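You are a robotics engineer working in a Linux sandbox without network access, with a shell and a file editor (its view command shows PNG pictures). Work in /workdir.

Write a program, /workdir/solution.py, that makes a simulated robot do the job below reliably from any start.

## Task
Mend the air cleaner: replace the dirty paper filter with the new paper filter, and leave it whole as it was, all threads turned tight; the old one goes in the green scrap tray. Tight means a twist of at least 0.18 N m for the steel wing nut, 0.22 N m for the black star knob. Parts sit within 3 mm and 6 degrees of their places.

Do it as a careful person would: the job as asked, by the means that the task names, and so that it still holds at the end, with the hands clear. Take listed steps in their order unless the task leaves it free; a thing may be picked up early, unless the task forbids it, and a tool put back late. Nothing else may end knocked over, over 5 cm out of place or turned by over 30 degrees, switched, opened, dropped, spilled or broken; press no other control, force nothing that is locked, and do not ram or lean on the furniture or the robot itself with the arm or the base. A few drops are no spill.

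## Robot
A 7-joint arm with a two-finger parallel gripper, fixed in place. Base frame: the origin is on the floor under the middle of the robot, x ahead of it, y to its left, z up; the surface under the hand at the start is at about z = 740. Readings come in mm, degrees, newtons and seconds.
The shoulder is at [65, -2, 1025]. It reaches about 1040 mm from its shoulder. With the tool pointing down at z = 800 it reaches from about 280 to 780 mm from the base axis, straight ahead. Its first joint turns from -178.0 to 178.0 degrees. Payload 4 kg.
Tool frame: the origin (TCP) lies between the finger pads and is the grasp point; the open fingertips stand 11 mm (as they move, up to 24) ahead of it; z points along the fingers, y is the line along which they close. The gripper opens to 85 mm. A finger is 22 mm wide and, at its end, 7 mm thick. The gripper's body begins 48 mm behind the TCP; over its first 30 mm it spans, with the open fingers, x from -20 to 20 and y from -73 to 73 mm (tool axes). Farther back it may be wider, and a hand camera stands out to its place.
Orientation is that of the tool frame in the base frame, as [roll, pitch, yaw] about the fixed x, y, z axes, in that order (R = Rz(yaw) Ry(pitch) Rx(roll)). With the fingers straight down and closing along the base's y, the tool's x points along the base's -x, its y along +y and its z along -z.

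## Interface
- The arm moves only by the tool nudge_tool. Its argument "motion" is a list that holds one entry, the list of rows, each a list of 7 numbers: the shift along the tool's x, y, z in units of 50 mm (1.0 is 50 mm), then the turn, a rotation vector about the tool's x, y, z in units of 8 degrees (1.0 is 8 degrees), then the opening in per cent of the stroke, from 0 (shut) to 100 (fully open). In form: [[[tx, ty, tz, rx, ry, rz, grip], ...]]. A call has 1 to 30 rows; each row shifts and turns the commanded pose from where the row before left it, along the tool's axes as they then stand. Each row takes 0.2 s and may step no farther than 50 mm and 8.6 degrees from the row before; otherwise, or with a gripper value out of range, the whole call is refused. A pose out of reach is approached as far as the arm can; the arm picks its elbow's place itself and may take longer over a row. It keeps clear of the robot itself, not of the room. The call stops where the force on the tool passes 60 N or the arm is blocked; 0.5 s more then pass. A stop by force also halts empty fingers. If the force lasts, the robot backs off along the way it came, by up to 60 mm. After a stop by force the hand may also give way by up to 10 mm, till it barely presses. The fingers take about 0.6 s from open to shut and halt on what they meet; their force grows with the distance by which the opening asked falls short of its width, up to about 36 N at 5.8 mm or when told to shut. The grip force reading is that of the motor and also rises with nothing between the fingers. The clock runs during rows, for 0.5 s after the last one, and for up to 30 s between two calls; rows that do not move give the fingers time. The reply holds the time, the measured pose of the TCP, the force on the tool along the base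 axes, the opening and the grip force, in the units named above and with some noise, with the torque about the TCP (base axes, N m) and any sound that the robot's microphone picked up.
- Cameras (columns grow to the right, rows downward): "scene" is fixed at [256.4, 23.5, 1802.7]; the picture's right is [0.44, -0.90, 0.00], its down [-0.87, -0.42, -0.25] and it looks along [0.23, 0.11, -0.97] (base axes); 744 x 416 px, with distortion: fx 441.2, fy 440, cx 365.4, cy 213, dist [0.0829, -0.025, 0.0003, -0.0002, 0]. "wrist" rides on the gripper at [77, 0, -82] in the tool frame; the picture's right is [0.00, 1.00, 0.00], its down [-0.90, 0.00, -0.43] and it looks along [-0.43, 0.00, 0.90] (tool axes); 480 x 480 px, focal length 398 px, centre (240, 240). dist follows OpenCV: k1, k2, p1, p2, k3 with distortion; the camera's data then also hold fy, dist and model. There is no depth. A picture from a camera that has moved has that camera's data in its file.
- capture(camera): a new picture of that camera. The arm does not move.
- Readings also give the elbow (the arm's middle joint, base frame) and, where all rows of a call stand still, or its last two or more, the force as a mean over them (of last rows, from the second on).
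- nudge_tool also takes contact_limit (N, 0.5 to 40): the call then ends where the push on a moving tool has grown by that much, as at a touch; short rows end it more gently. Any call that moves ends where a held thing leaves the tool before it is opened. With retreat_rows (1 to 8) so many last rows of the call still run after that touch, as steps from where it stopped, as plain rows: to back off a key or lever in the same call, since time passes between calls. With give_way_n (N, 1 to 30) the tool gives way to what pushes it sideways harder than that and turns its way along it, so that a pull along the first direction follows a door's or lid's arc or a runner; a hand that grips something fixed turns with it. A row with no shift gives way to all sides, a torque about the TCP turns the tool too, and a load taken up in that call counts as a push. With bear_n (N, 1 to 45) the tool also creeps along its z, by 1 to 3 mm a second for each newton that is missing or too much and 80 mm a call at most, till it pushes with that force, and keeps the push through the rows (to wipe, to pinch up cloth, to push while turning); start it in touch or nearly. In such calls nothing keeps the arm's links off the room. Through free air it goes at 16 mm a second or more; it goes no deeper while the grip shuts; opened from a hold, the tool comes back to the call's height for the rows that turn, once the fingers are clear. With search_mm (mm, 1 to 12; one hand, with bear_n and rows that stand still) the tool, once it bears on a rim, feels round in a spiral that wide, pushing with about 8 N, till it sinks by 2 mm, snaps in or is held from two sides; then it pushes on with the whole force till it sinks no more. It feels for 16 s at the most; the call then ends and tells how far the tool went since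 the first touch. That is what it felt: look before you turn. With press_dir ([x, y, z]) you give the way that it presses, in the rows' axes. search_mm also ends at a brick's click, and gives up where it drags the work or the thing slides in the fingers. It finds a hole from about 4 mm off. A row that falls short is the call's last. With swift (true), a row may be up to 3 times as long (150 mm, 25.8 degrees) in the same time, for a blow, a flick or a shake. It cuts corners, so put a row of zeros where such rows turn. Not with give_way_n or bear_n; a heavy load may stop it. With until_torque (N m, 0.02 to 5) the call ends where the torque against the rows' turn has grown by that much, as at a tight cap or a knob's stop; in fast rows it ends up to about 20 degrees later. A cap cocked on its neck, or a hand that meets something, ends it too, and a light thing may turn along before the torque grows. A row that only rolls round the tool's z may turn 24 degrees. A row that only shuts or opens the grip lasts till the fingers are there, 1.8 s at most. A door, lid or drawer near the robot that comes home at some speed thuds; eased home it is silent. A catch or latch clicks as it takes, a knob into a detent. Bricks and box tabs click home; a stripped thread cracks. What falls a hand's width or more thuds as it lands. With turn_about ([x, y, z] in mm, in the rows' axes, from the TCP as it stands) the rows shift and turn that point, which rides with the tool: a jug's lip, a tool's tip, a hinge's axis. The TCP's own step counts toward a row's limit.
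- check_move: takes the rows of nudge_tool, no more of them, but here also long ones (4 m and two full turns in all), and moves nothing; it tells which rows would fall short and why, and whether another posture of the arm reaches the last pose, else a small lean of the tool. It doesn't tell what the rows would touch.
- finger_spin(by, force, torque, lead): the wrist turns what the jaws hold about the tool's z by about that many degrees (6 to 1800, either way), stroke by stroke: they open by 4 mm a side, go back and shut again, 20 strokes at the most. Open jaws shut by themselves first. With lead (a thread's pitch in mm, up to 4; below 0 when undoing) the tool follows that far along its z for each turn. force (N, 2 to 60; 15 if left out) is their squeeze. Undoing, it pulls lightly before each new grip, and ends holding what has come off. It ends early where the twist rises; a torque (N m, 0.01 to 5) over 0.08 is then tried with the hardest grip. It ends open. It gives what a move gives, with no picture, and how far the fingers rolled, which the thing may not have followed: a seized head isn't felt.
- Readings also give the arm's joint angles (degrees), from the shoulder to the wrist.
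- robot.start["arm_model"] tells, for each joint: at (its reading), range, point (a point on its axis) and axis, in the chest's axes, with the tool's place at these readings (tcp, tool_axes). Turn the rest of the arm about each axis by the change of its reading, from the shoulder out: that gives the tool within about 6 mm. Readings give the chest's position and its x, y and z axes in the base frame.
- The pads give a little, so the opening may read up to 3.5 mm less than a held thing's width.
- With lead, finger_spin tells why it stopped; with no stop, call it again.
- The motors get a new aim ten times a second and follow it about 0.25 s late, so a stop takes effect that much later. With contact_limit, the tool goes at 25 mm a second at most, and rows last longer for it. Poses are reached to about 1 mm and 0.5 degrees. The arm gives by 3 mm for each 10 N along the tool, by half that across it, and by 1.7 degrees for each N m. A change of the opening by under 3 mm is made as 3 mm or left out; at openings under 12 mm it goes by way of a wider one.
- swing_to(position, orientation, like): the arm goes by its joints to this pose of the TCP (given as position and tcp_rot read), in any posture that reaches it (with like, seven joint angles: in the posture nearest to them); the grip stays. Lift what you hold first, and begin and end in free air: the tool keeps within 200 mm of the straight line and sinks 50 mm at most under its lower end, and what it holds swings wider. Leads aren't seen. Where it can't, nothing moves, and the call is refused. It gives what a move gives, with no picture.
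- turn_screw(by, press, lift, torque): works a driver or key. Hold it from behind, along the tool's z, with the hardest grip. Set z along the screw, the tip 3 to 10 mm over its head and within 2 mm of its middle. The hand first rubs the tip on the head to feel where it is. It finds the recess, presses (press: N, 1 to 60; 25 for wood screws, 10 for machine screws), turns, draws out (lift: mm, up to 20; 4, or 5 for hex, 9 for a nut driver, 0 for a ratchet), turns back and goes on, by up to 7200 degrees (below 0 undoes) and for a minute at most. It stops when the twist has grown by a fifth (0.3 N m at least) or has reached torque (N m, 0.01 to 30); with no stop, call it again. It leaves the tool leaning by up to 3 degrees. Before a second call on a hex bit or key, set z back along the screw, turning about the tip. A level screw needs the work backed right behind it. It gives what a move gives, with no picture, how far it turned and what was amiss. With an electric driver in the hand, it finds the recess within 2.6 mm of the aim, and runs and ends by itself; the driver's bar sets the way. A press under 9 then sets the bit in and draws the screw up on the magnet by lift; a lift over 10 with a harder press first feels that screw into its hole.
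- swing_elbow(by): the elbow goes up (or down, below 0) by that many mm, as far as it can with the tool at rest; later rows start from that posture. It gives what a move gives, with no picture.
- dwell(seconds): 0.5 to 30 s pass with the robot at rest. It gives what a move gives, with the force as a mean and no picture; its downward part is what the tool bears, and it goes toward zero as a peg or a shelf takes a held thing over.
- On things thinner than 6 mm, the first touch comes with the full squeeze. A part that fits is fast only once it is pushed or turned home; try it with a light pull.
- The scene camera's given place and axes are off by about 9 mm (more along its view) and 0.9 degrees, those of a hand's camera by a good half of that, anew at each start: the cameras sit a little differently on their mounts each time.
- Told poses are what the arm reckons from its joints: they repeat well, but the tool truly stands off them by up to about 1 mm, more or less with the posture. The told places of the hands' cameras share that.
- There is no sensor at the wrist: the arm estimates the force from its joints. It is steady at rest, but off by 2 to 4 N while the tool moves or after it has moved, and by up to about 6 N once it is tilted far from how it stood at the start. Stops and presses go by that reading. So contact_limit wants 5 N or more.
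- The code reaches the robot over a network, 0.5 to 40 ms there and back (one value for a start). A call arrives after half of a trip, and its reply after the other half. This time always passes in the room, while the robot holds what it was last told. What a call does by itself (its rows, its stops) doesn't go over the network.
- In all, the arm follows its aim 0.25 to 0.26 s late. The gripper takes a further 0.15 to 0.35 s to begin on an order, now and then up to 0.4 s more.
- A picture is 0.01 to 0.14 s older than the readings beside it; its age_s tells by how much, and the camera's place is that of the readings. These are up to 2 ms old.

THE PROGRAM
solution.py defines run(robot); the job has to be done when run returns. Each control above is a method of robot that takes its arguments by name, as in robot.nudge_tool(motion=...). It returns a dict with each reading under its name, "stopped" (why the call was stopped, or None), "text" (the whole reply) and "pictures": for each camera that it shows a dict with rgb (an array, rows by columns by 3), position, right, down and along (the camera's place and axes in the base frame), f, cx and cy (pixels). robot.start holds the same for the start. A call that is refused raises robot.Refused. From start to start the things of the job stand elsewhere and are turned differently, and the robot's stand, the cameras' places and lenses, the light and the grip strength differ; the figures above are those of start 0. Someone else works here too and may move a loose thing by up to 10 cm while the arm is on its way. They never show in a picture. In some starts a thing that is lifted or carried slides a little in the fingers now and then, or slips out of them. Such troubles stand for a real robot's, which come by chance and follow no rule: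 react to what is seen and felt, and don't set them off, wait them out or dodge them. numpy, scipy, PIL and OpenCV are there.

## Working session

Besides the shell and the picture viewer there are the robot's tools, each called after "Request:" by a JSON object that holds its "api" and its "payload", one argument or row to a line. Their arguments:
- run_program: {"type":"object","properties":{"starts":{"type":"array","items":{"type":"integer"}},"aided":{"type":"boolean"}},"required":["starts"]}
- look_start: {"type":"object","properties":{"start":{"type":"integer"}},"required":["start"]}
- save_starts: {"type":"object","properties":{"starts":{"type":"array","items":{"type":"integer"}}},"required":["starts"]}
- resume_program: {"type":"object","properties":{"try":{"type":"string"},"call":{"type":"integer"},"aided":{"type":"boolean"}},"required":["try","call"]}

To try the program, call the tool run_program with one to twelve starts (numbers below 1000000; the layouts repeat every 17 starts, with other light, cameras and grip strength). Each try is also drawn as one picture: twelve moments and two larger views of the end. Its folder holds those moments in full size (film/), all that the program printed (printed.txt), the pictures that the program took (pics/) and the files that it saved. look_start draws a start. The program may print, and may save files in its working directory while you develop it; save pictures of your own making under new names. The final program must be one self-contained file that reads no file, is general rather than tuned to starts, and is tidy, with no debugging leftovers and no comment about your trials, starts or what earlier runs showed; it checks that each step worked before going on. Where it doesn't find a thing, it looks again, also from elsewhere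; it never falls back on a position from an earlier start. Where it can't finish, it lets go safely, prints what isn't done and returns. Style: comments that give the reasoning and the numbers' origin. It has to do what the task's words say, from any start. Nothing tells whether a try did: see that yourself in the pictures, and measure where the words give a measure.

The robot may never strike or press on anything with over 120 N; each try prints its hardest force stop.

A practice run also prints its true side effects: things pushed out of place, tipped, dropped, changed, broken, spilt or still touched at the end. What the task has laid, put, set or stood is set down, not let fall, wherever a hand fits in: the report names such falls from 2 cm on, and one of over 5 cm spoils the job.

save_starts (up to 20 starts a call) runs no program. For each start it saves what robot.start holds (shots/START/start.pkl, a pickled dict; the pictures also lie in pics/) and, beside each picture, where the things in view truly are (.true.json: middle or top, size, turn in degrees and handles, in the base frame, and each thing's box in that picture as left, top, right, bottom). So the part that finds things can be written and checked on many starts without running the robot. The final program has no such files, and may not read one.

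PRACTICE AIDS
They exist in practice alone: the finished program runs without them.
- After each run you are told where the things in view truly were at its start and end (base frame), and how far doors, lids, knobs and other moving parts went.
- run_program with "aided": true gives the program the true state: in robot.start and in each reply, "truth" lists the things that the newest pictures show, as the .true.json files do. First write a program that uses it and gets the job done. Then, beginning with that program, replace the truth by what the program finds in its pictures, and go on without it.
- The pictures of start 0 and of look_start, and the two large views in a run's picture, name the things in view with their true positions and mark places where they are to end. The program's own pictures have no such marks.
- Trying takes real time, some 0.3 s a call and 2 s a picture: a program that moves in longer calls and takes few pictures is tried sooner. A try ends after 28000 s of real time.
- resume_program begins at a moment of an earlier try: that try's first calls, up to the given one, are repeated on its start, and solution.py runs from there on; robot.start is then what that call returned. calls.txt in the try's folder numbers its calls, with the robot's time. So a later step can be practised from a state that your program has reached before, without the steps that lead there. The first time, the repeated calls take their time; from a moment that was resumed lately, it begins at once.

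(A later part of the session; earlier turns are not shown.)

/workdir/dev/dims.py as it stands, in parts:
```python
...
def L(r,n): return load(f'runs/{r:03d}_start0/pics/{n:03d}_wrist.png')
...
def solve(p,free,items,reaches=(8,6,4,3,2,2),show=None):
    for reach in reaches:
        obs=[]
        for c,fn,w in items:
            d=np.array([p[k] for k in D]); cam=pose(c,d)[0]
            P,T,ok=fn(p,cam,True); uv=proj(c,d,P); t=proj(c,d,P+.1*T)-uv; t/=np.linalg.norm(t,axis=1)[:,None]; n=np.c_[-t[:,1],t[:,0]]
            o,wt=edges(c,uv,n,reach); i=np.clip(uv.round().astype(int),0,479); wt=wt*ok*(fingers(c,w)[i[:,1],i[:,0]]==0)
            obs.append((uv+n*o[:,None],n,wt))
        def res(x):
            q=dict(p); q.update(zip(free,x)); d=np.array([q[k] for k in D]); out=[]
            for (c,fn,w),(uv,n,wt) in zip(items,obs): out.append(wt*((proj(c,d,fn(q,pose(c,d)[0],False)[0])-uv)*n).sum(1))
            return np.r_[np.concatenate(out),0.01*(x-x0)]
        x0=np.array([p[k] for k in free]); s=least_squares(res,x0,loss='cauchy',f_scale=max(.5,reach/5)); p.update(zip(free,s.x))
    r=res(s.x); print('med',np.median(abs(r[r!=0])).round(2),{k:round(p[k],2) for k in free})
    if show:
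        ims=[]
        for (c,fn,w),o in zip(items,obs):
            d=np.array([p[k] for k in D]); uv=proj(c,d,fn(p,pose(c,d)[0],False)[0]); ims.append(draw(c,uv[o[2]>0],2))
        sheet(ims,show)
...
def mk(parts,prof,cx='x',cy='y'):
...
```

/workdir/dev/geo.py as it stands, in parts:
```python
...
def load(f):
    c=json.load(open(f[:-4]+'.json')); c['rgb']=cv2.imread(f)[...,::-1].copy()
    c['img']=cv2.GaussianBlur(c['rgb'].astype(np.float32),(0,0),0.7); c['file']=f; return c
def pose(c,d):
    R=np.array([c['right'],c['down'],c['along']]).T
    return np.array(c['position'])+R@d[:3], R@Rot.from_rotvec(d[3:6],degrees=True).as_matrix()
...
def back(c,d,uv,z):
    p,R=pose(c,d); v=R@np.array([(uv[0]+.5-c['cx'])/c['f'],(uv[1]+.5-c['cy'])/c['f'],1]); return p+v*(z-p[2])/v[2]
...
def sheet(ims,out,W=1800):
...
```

View /workdir/pics/d1.png

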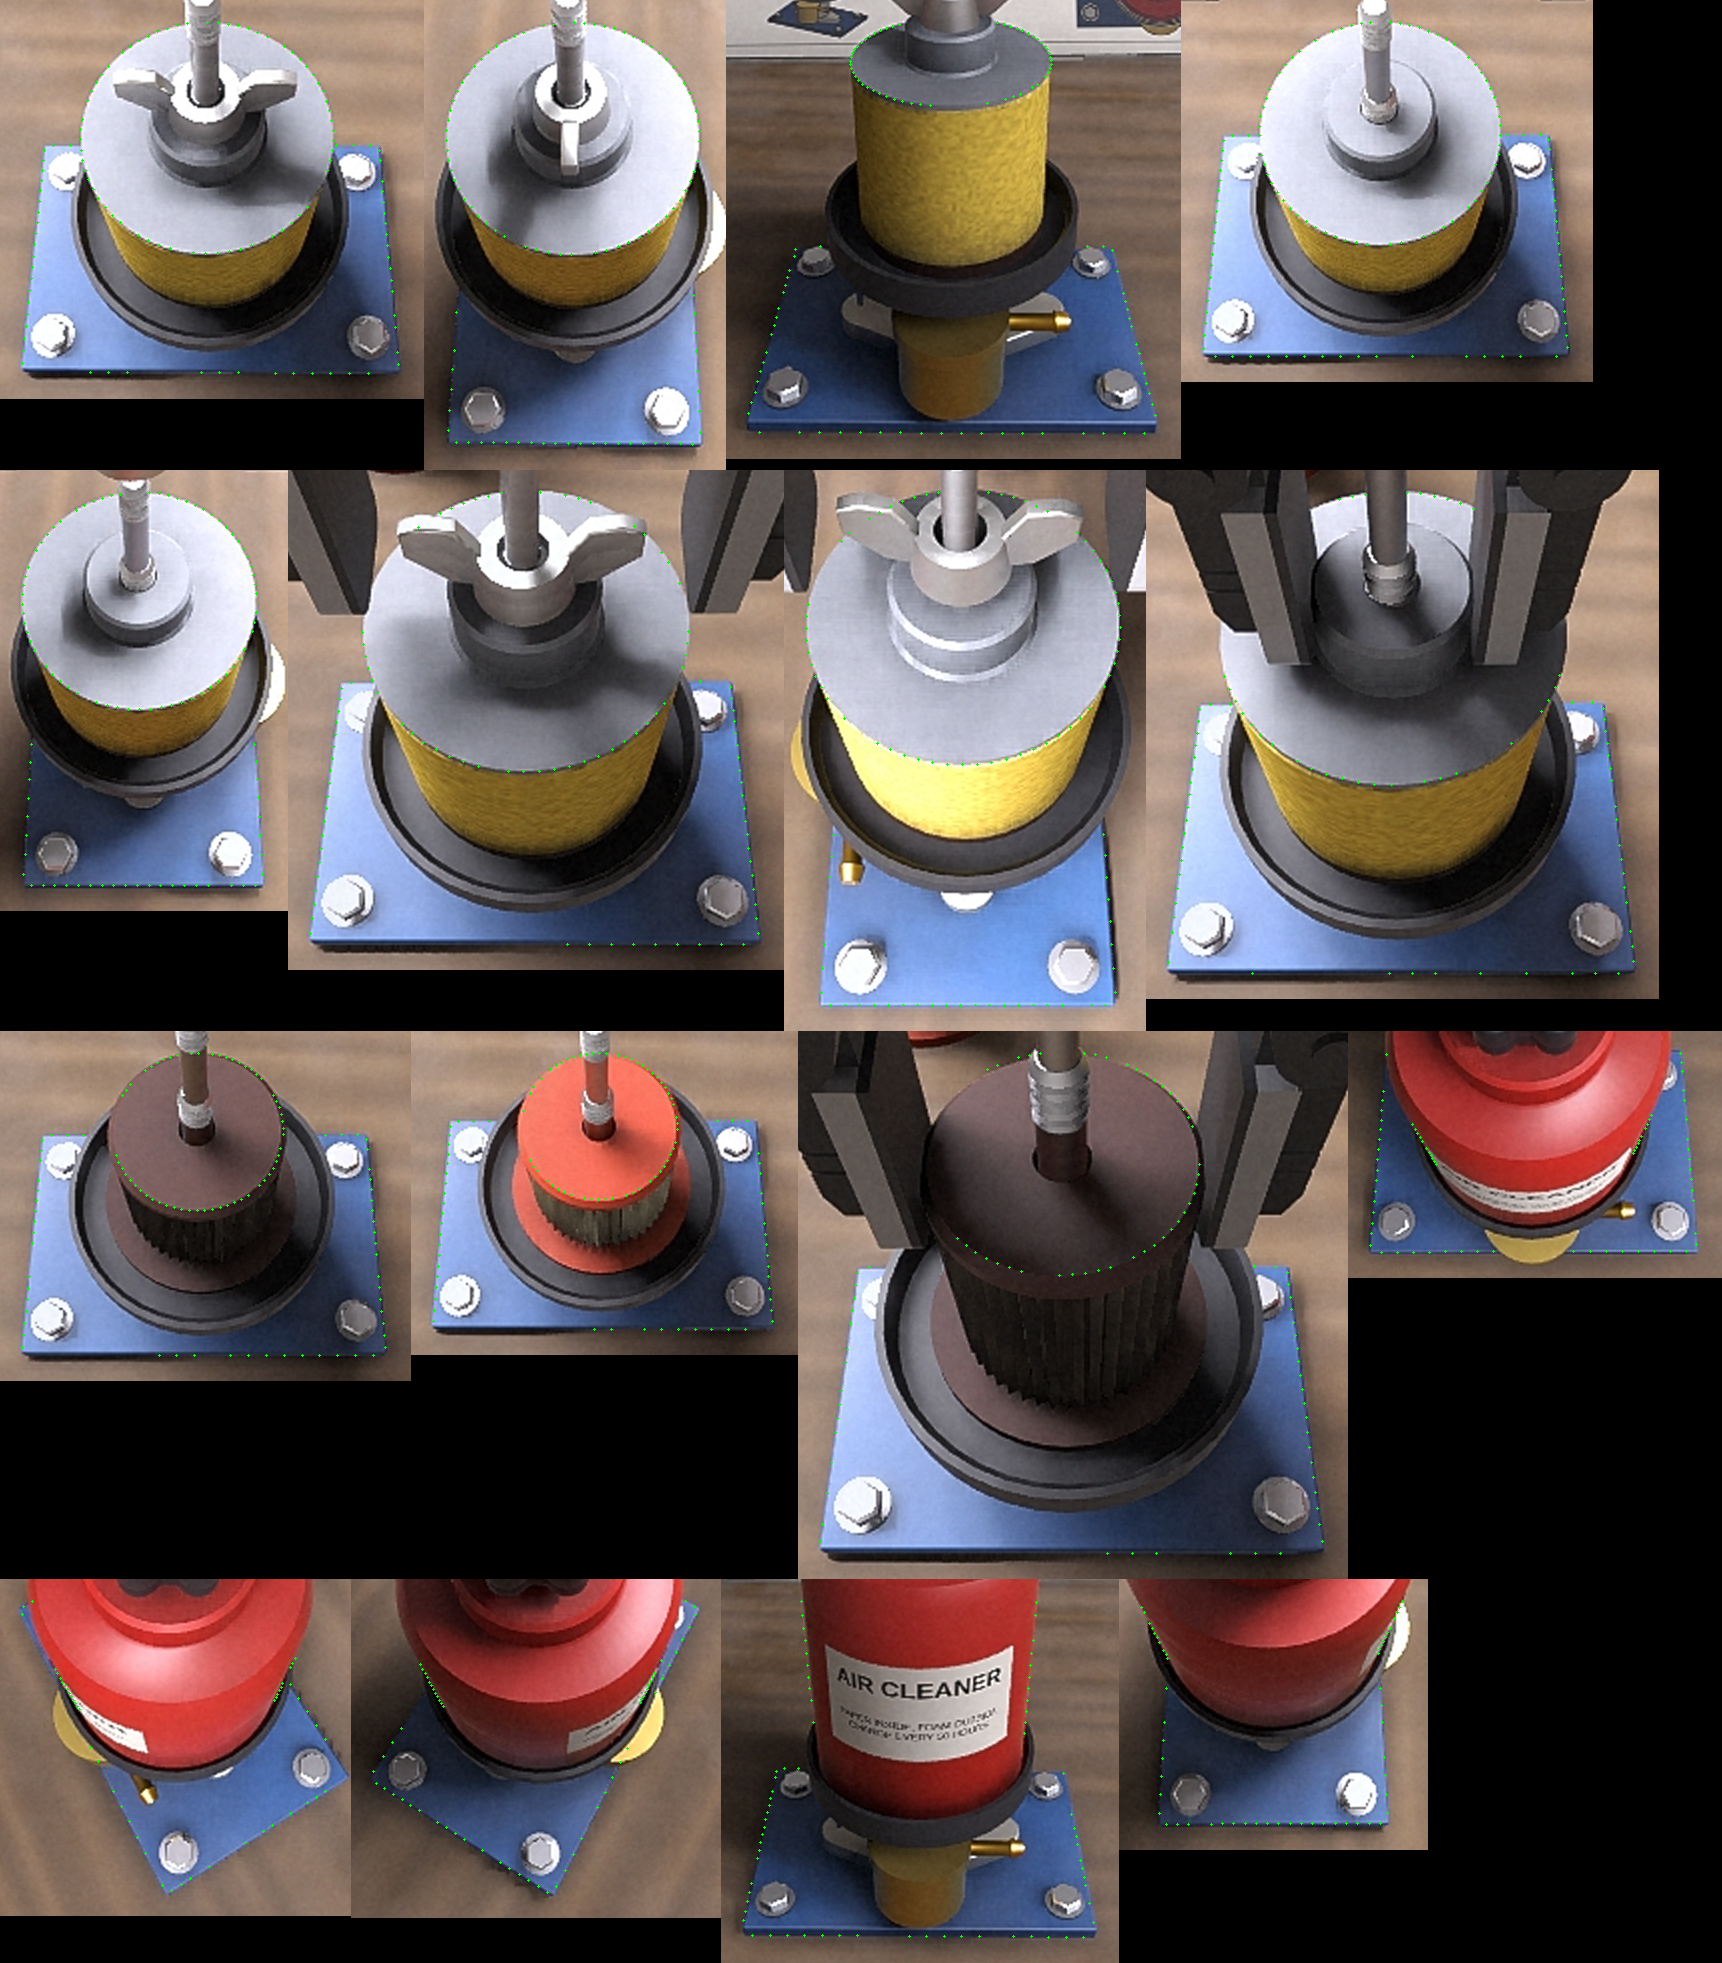

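```bash
cd /workdir && cat > dev/dims2.py <<'E'
import sys; sys.path.insert(0,'dev')
from dims import *
import dims
p=json.load(open('dev/p.json'))
TH=np.radians(np.arange(0,360,3.))
def star(p,t): return p['k0']+p['k1']*np.cos(6*t)+p['k2']*np.cos(12*t)+p['k3']*np.cos(18*t)
def knob(cx,cy,yaw,top):
    def fn(p,cam,v):
        c=np.array([p[cx],p[cy]]); ya=np.radians(p[yaw]); z=p[top]
        f=lambda t:np.c_[c[0]+star(p,t)*np.cos(t+ya),c[1]+star(p,t)*np.sin(t+ya)]
        Q=f(TH); T=f(TH+.001)-Q; T/=np.linalg.norm(T,axis=1)[:,None]; N=np.c_[T[:,1],-T[:,0]]
        P=np.vstack([np.c_[Q,TH*0+z-p['kt']],np.c_[Q,TH*0+z-p['kb']]]); T3=np.vstack([np.c_[T,TH*0]]*2)
        if not v: return P,T3,None
        near=((cam[:2]-Q)*N).sum(1)>0
        d=cam-P; d/=np.linalg.norm(d,axis=1)[:,None]; S=P[:,None]+d[:,None]*np.arange(-30,30,1)[None,:,None]
        ins=(np.hypot(S[...,0]-c[0],S[...,1]-c[1])<star(p,np.arctan2(S[...,1]-c[1],S[...,0]-c[0])-ya)-.3)&(S[...,2]<z-p['kt']-.3)&(S[...,2]>z-p['kb']+.3)
        return P,T3,~ins.any(1)&np.r_[~near,near]
    return fn
def both(*fs):
    def fn(p,cam,v):
        o=[f(p,cam,v) for f in fs]
        return np.vstack([a[0] for a in o]),np.vstack([a[1] for a in o]),(np.concatenate([a[2] for a in o]) if v else None)
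    return fn
p.update(k0=15.,k1=2.,k2=0.,k3=0.,kt=.7,kb=13.,ky=90.,kz=914.,cx=549.5,cy=209.7,zs=862.,r2=34.,z2=869.,rn=20.,zn0=880.,zn=893.,rd=40.,zd=796.,zd0=786.,rx=549.5,ry=209.7,rh=3.7,zt=894.)
base=[(20,740),(20,'zd0'),('rd','zd0'),('rd','zd')]
cprof=base+[(36,796.5),('rc','zs'),('r2','z2'),('rn','zn0'),('rn','zn'),(10,894),(10,900),(16,900.5),(16,914)]
ret=both(mk([('p',),('c','rd','zd0')],base+[(29,797),(29,846),('rr','zr'),(13,848.5),(13,859)]),mk([('c','rr','zr')],[(13,848.5),(13,859)],'rx','ry'))
cv=[('s','rc',802,'rc',860),('c','rc','zs'),('c','r2','z2'),('c','rn','zn')]
cov=both(mk([('p',),('c','rd','zd0')],cprof),mk(cv,cprof,'cx','cy'),knob('x','y','ky','kz'))
cov2=both(mk([('p',),('c','rd','zd0')],cprof),mk(cv,cprof[:-3],'cx','cy'))
items=[(L(6,126),ret,85),(L(6,128),ret,85),(L(6,131),ret,85),(L(7,138),ret,48),(L(7,200),ret,48),
      (L(2,26),cov,85),(L(2,28),cov,85),(L(2,31),cov,85),(L(2,34),cov,85),(L(5,88),cov2,50)]
solve(p,['k0','k1','k2','kb','zs','z2','r2','rn','zn','rd','zd0'],items,(6,5,4,3))
solve(p,D+['x','y','a','b','zp','rr','zr','rc','k0','k1','k2','k3','kb','kt','ky','zs','z2','r2','rn','zn','rd','zd0','cx','cy','rx','ry'],items,(3,3,2,2),show='pics/d1.png')
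json.dump(p,open('dev/p2.json','w'))
E
sed -i "s/{k:round(p\[k\],2) for k in free}/' '.join('%s=%.2f'%(k,p[k]) for k in free)/" dev/dims.py; python dev/dims2.py
```

```text
med 0.38 k0=14.96 k1=2.25 k2=-0.19 kb=14.02 zs=853.81 z2=877.72 r2=33.05 rn=19.71 zn=893.95 rd=39.88 zd0=785.75
med 0.22 d0=-3.53 d1=3.10 d2=-3.36 d3=-0.17 d4=0.64 d5=-0.01 x=549.50 y=209.78 a=39.59 b=61.37 zp=746.06 rr=29.20 zr=847.34 rc=36.28 k0=15.10 k1=2.26 k2=-0.17 k3=-0.10 kb=13.74 kt=0.72 ky=90.09 zs=853.79 z2=877.84 r2=33.15 rn=19.59 zn=893.88 rd=39.96 zd0=785.92 cx=549.59 cy=209.93 rx=549.63 ry=209.92
```

View /workdir/pics/d1.png

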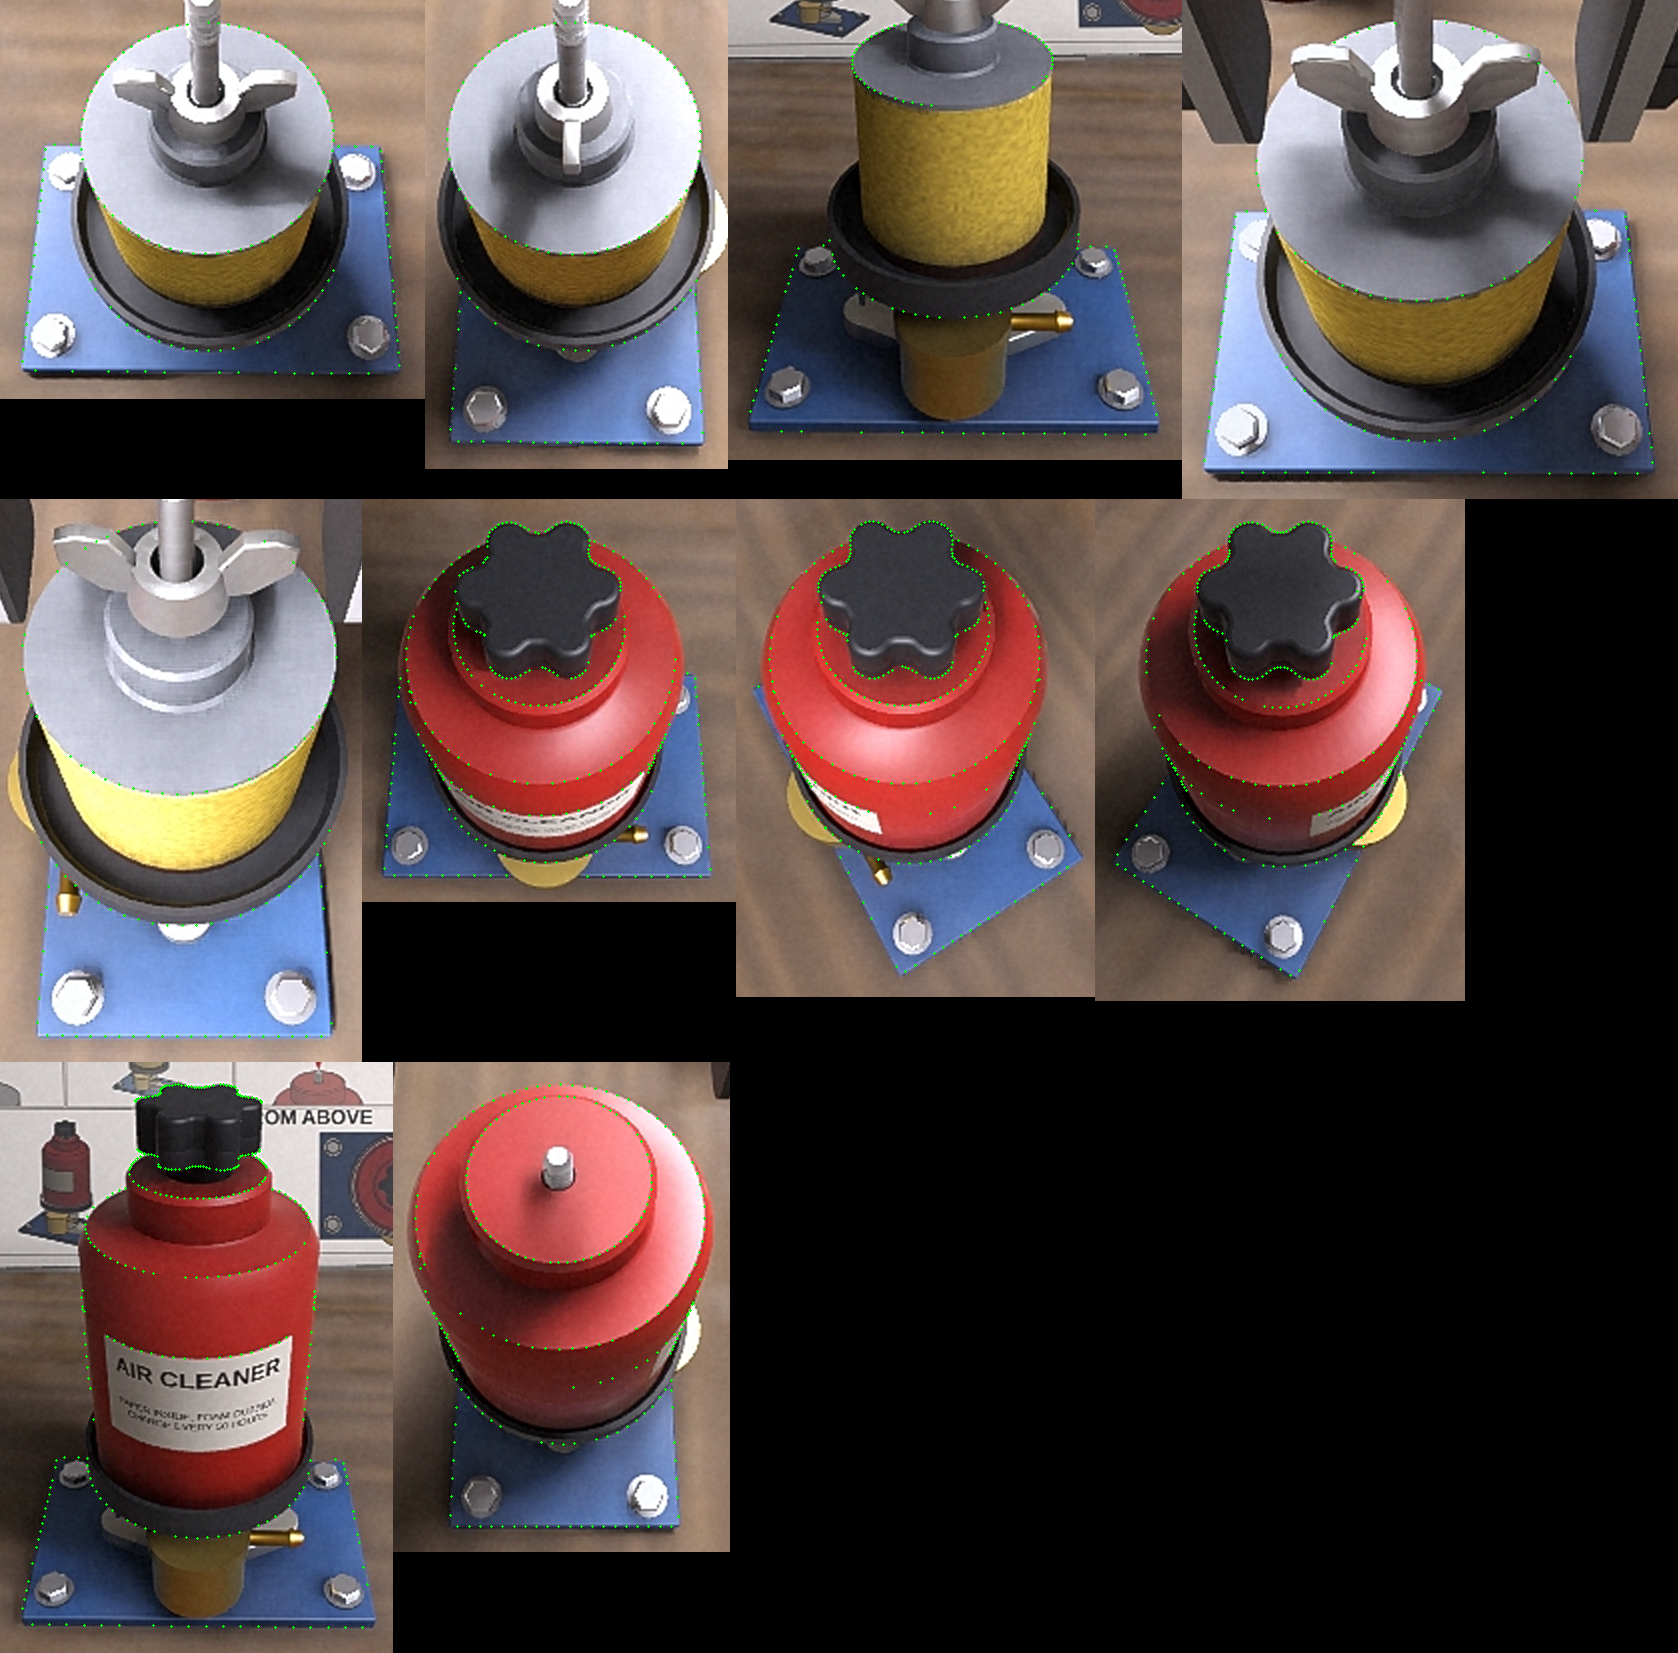

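```bash
cd /workdir && cat > dev/dims3.py <<'E'
import sys; sys.path.insert(0,'dev')
from dims import *
p=json.load(open('dev/p2.json'))
d=np.array([p[k] for k in D])
def tool(c):
    pc,Rc=pose(c,np.zeros(6)); M=np.array([[0,1,0],[-.9037,0,-.4282],[-.4282,0,.9037]]).T
    Rt=Rc@M.T; return pc-Rt@np.array([76.6,0,-81.5]),Rt
ims=[]
def run(tag,shots,parts,prof,free,init,reaches=(5,4,3,2,2)):
    p.update(init); items=[]; fr=list(free)
    for i,(r,n,w,z0) in enumerate(shots):
        c=L(r,n); t,R=tool(c); p[f'{tag}x{i}'],p[f'{tag}y{i}']=t[:2]
        def fn(q,cam,v,i=i,z0=z0):
            P,T,ok=mk(parts,prof,f'{tag}x{i}',f'{tag}y{i}')(q,cam-[0,0,z0],v); return P+[0,0,z0],T,ok
        items.append((c,fn,w)); fr+=[f'{tag}x{i}',f'{tag}y{i}']
    solve(p,fr[len(free):],items,(6,4)); solve(p,fr,items,reaches,show=f'pics/d_{tag}.png'); ims.append(cv2.imread(f'pics/d_{tag}.png'))
    print('  offs',[np.round(np.array([p[f'{tag}x{i}'],p[f'{tag}y{i}']])-tool(it[0])[0][:2],2).tolist() for i,it in enumerate(items)])
run('f',[(10,307,62,740),(10,305,62,744),(10,303,62,744),(10,320,62,790),(8,278,85,790),(10,287,44,790)],[('c','fr',56),('c','fr','fz'),('c','fh',56),('c','ff','ft')],[('ff',0),('ff','ft'),(20,4.1),(20,51.9),('fr',52),('fr',56)],['fr','fz','fh','ff','ft'],dict(fr=21.6,fz=52.,fh=4.5,ff=29.,ft=3.))
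run('r',[(7,240,50,740),(7,242,50,740),(7,229,55,846)],[('c','rr','rz'),('c','rb',13),('c','rh',13)],[('rr',0),('rr','rz'),(13.2,2),(13.2,13)],['rr','rz','rb','rh'],dict(rr=29.2,rz=1.3,rb=12.,rh=4.5))
run('o',[(8,256,70,794),(10,333,85,794),(8,275,85,740)],[('c','oo','oz'),('c','oi','oy'),('c','oo','ob'),('s','oo',2,'oo',49)],[('oo',0),('oo',50)],['oo','oi','oz','ob','oy'],dict(oo=29.,oi=23.2,oz=50.,ob=1.,oy=50.))
run('n',[(7,224,50,740),(7,226,50,740),(6,126,85,859),(6,128,85,859),(7,138,48,859)],[('c','nr','nz'),('c','nh','nz'),('c','nb',0)],[('nb',0),('nr','nz')],['nr','nz','nh','nb'],dict(nr=7.,nz=9.5,nh=4.2,nb=8.5))
run('c',[(6,121,85,740),(5,88,50,790),(2,26,85,790),(2,31,85,790)],[('c',36.25,'cz'),('c','r2','cy2'),('c','rn',104),('c','ch',104),('c','cn','cnz'),('c','cn','cb')],[(36,0),(36,'cz'),('r2','cy2'),('cn','cb'),('cn','cnz'),('rn',104)],['cz','r2','cy2','rn','ch','cn','cnz','cb'],dict(cz=80.,cy2=87.8,ch=3.7,cn=21.,cnz=102.5,cb=92.))
sheet(ims,'pics/d1.png',2000)
E
python dev/dims3.py
```

```text
med 0.41 fx0=391.94 fy0=157.66 fx1=434.44 fy1=-13.14 fx2=434.40 fy2=-13.05 fx3=549.80 fy3=209.50 fx4=549.44 fy4=209.53 fx5=549.49 fy5=210.21
med 0.19 fr=20.74 fz=48.51 fh=4.52 ff=29.09 ft=3.89 fx0=391.89 fy0=157.71 fx1=434.35 fy1=-13.09 fx2=434.31 fy2=-13.05 fx3=549.83 fy3=209.65 fx4=549.34 fy4=209.59 fx5=549.37 fy5=210.23
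  offs [[-0.09, -0.94], [-1.51, 0.03], [-0.92, 0.31], [-0.64, -0.47], [-0.68, -1.88], [-0.84, 0.02]]
med 0.28 rx0=449.83 ry0=430.76 rx1=449.51 ry1=430.62 rx2=549.77 ry2=209.95
med 0.1 rr=29.12 rz=1.78 rb=12.04 rh=4.40 rx0=449.93 ry0=430.77 rx1=449.60 ry1=430.64 rx2=549.90 ry2=209.98
  offs [[-0.19, 0.03], [-0.09, -0.32], [-0.01, -1.4]]
med 0.71 ox0=549.77 oy0=209.80 ox1=549.32 oy1=208.78 ox2=338.68 oy2=389.19
med 0.29 oo=27.98 oi=22.98 oz=54.75 ob=3.57 oy=55.66 ox0=552.98 oy0=210.31 ox1=551.10 oy1=208.88 ox2=340.76 oy2=389.40
  offs [[2.42, -0.48], [1.02, -1.04], [0.18, -0.69]]
med 0.45 nx0=380.25 ny0=281.36 nx1=380.52 ny1=281.02 nx2=550.22 ny2=210.07 nx3=549.53 ny3=210.31 nx4=549.91 ny4=210.28
med 0.12 nr=7.36 nz=9.29 nh=4.13 nb=8.42 nx0=380.24 ny0=281.25 nx1=380.48 ny1=280.97 nx2=550.07 ny2=210.03 nx3=549.53 ny3=210.24 nx4=549.82 ny4=210.23
  offs [[0.0, 0.54], [0.19, 0.42], [-0.2, 0.11], [-0.54, 0.71], [0.16, -0.74]]
med 0.76 cx0=559.91 cy0=369.54 cx1=549.58 cy1=210.08 cx2=554.45 cy2=210.07 cx3=551.90 cy3=206.69
med 0.21 cz=76.41 r2=33.30 cy2=210.42 rn=19.74 ch=3.68 cn=21.24 cnz=102.38 cb=90.82 cx0=559.73 cy0=369.54 cx1=549.69 cy1=209.94 cx2=555.07 cy2=210.42 cx3=551.22 cy3=206.60
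  offs [[-0.62, 0.22], [-0.48, 0.14], [1.29, 0.73], [-0.6, -0.15]]
```

View /workdir/pics/d1.png

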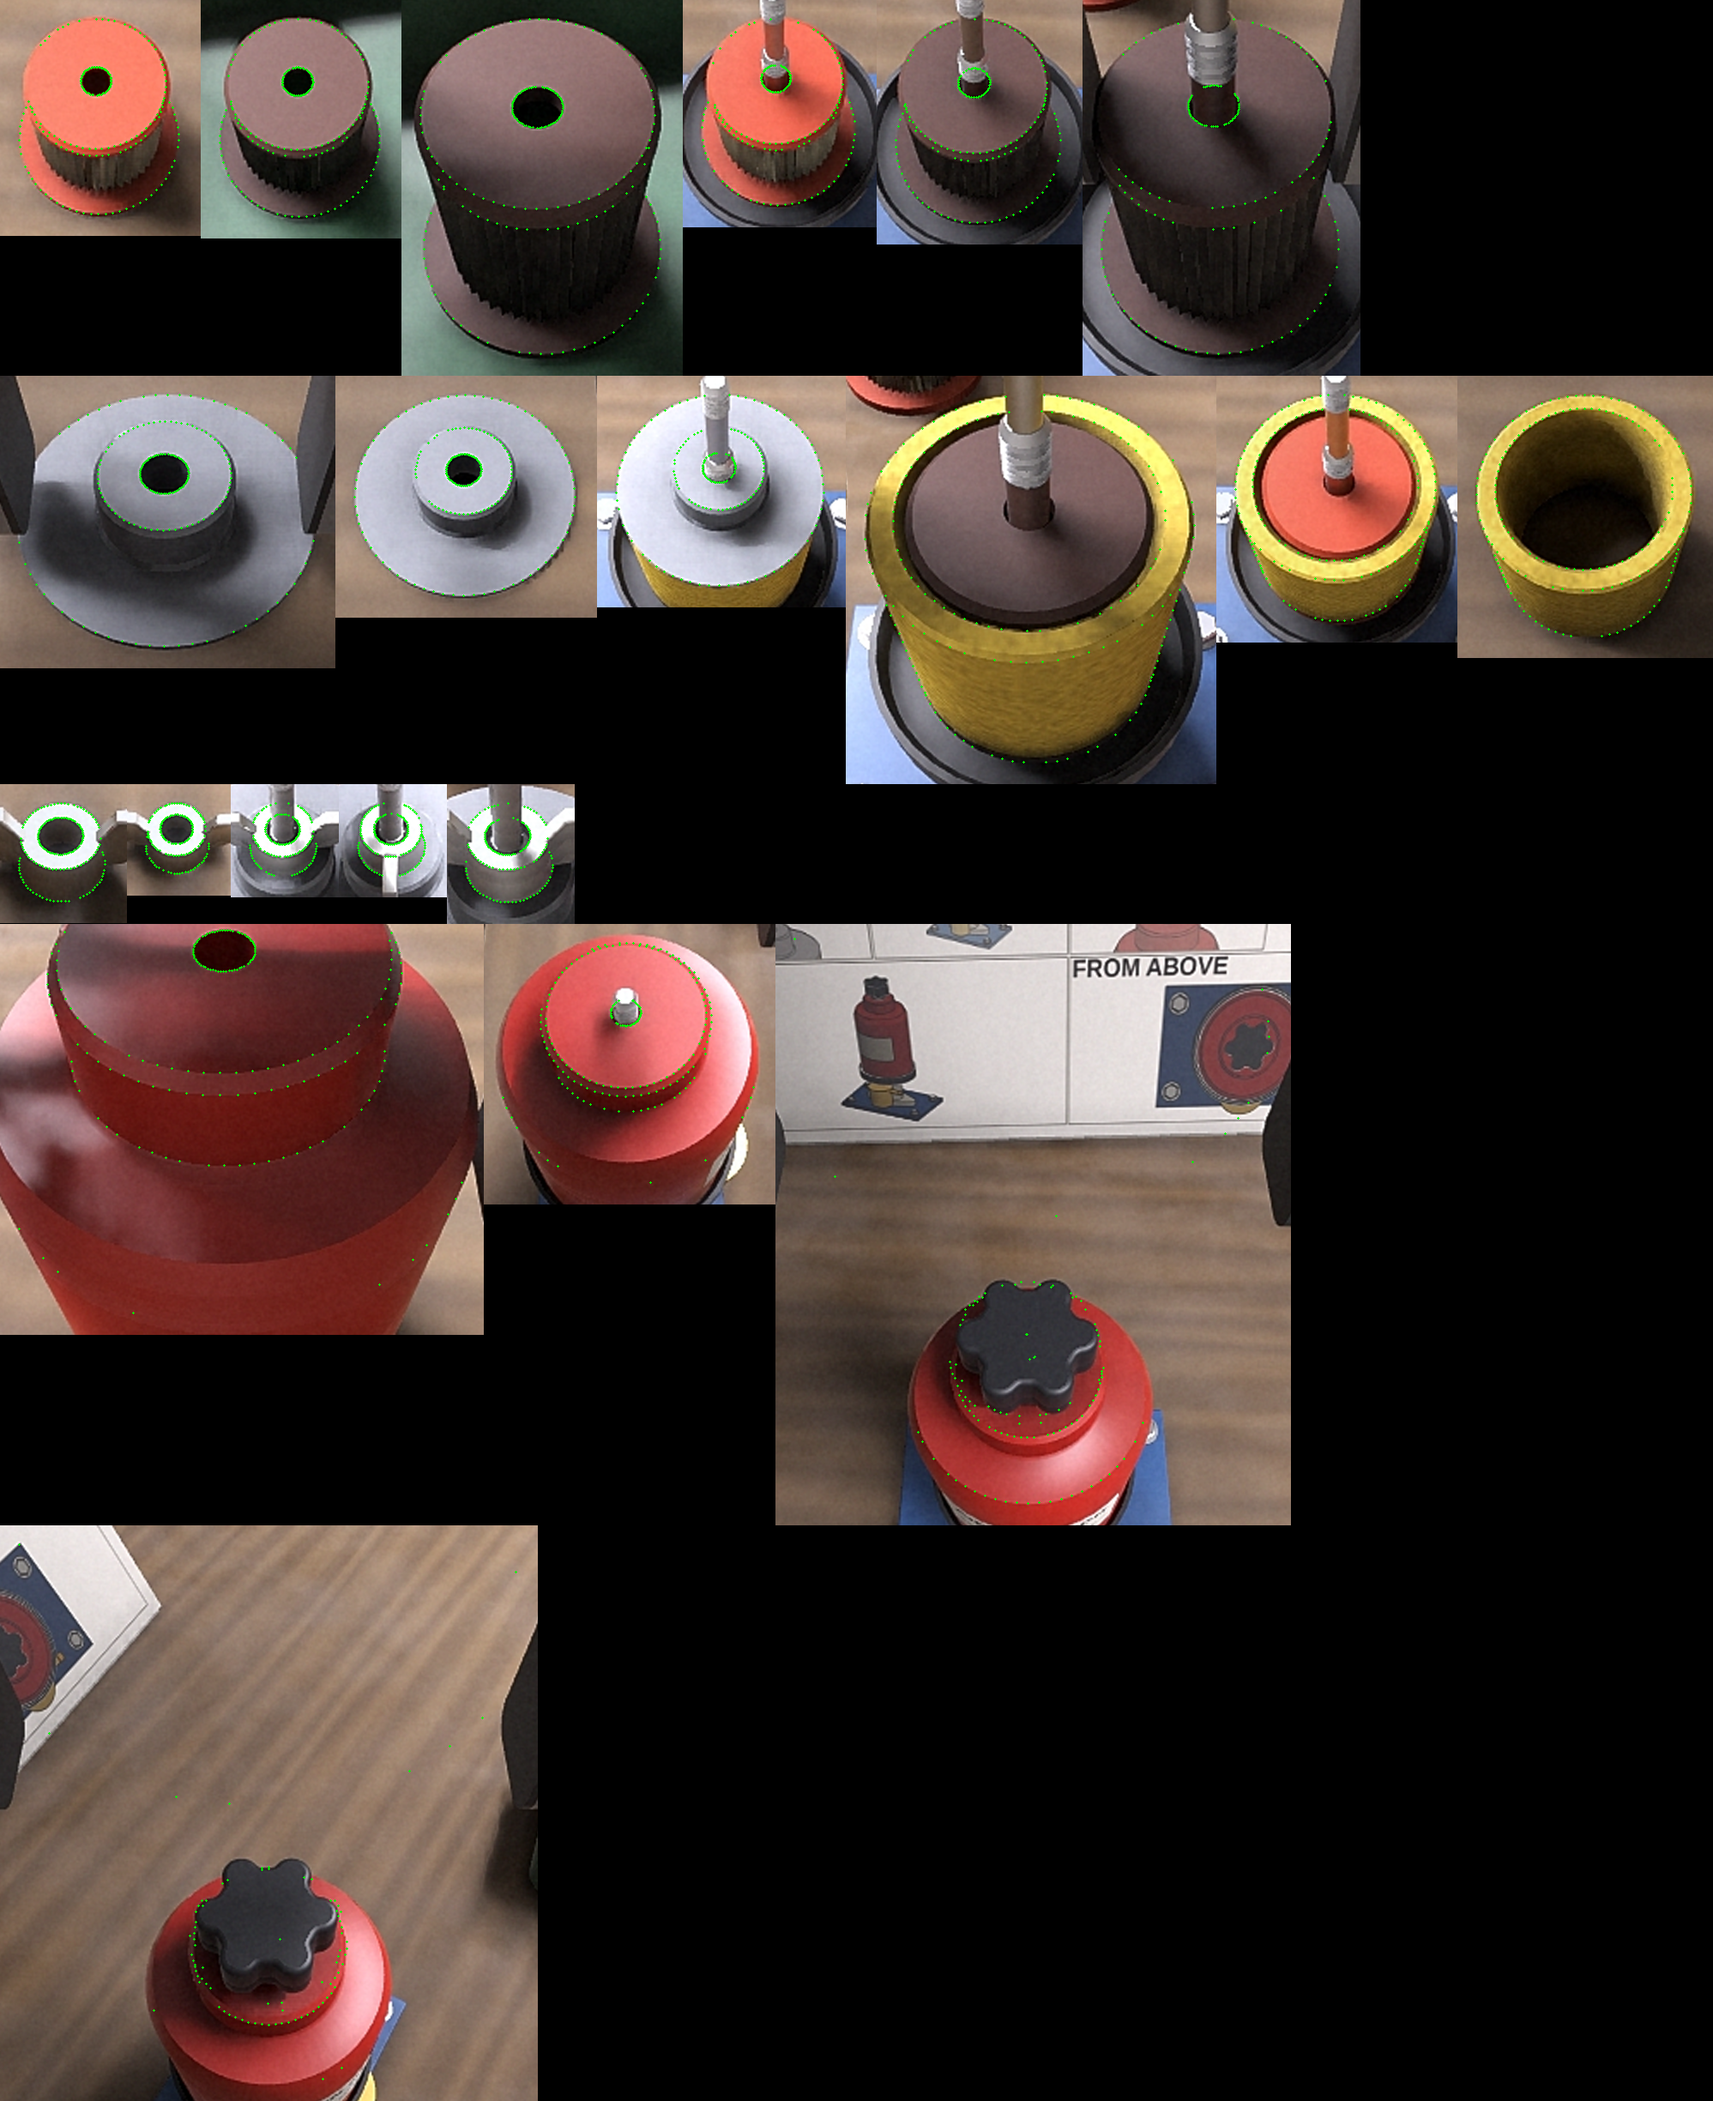

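```bash
cd /workdir && python - <<'E'
s=open('dev/dims3.py').read()
s=s[:s.index("run('f'")]+'''
run('f',[(10,307,62,740),(10,305,62,744),(10,303,62,744)],[('c',20.75,56),('c','f2','fz'),('c','f2','fw'),('c',4.5,56),('c',29.1,3.9)],[(29,0),(29.1,3.9),(20,4.1),(20,51.9),('f2','fw'),('f2','fz'),(20.75,56)],['f2','fz','fw'],dict(f2=22.,fz=54.8,fw=52.),(2,1.5,1.5))
run('o',[(8,256,70,794),(10,333,85,794),(8,275,85,740),(8,273,85,740)],[('c','ot',51),('c','oo','oz'),('c','oi',51),('c','oo','ob'),('s','oo',2,'oo',48)],[('oo','ob'),('oo','oz'),('ot',51)],['oo','oi','oz','ob','ot'],dict(oo=29.,oi=24.,oz=49.5,ob=1.,ot=27.8),(3,2,2,1.5))
run('k',[(6,121,85,740),(5,88,50,790)],[('c',36.25,'kz1'),('c',33.15,87.85),('c',19.7,104),('c',3.7,104),('c',21.2,102.4),('c',21.2,90.8),('s',36.25,10,36.25,75)],[(36,0),(36,'kz1'),(33.15,87.85),(21.2,90.8),(21.2,102.4),(19.7,104)],['kz1'],dict(kz1=82.),(4,3,2))
sheet(ims,'pics/d1.png',2000)
# wings from the side view
c=L(6,131); pc,Rc=pose(c,d)
for u,v in[(965,290),(972,272),(995,266),(1022,275),(1035,300),(1030,325),(1015,352),(968,310),(1195,290),(1190,272),(1165,266),(1140,275),(1128,305),(1192,310),(1145,352),(1080,88)]:
    U=479-((u-704+.5)/3.5-.5+130); V=479-((v+.5)/3.5-.5+130)
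    r=Rc@np.array([(U+.5-240)/c['f'],(V+.5-240)/c['f'],1]); P=pc+r*(549.5-pc[0])/r[0]; print(np.round(P-[549.5,209.8,859],1))
c=L(10,305)
for u,v in[(122,1180),(318,1139),(376,1315),(140,1369),(125,1260),(220,1153),(348,1230),(260,1348)]:
    print('tray',np.round(back(c,d,(479-u,479-(v-960)),775),1))
'''
open('dev/dims4.py','w').write(s)
E
python dev/dims4.py
```

```text
med 0.26 fx0=391.85 fy0=157.64 fx1=434.32 fy1=-13.12 fx2=434.36 fy2=-13.06
med 0.15 f2=22.19 fz=54.46 fw=51.88 fx0=391.90 fy0=157.72 fx1=434.36 fy1=-13.09 fx2=434.31 fy2=-13.06
  offs [[-0.08, -0.93], [-1.49, 0.03], [-0.92, 0.3]]
med 0.81 ox0=549.56 oy0=210.07 ox1=549.33 oy1=209.16 ox2=338.73 oy2=389.44 ox3=338.76 oy3=390.04
med 0.23 oo=29.32 oi=24.09 oz=49.89 ob=0.77 ot=28.41 ox0=549.29 oy0=210.08 ox1=549.23 oy1=209.21 ox2=338.85 oy2=389.64 ox3=338.57 oy3=390.10
  offs [[-1.27, -0.7], [-0.85, -0.71], [-1.73, -0.45], [-1.83, -0.09]]
med 0.3 kx0=559.78 ky0=369.53 kx1=549.63 ky1=209.98
med 0.21 kz1=81.47 kx0=559.78 ky0=369.53 kx1=549.68 ky1=209.97
  offs [[-0.57, 0.21], [-0.48, 0.17]]
[ 0.  18.5 12. ]
[ 0.  17.3 15.1]
[ 0.  13.6 16.1]
[ 0.   9.3 14.6]
[ 0.   7.3 10.3]
[0.  8.2 6. ]
[ 0.  10.8  1.2]
[ 0.  18.2  8.6]
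[  0.  -18.3  12.1]
[  0.  -17.4  15.1]
[  0.  -13.4  16.1]
[ 0.  -9.5 14.6]
[ 0.  -7.6  9.5]
[  0.  -17.9   8.6]
[  0.  -10.4   1.3]
[ 0.  -0.1 44.4]
tray [397.1 -83.2 775. ]
tray [367.5  37.6 775. ]
tray [476.1  58.9 775. ]
tray [502.3 -60.5 775. ]
tray [447.1 -74.9 775. ]
tray [377.9 -24.3 775. ]
tray [429.2  49.7 775. ]
tray [492.4  -1.3 775. ]
```

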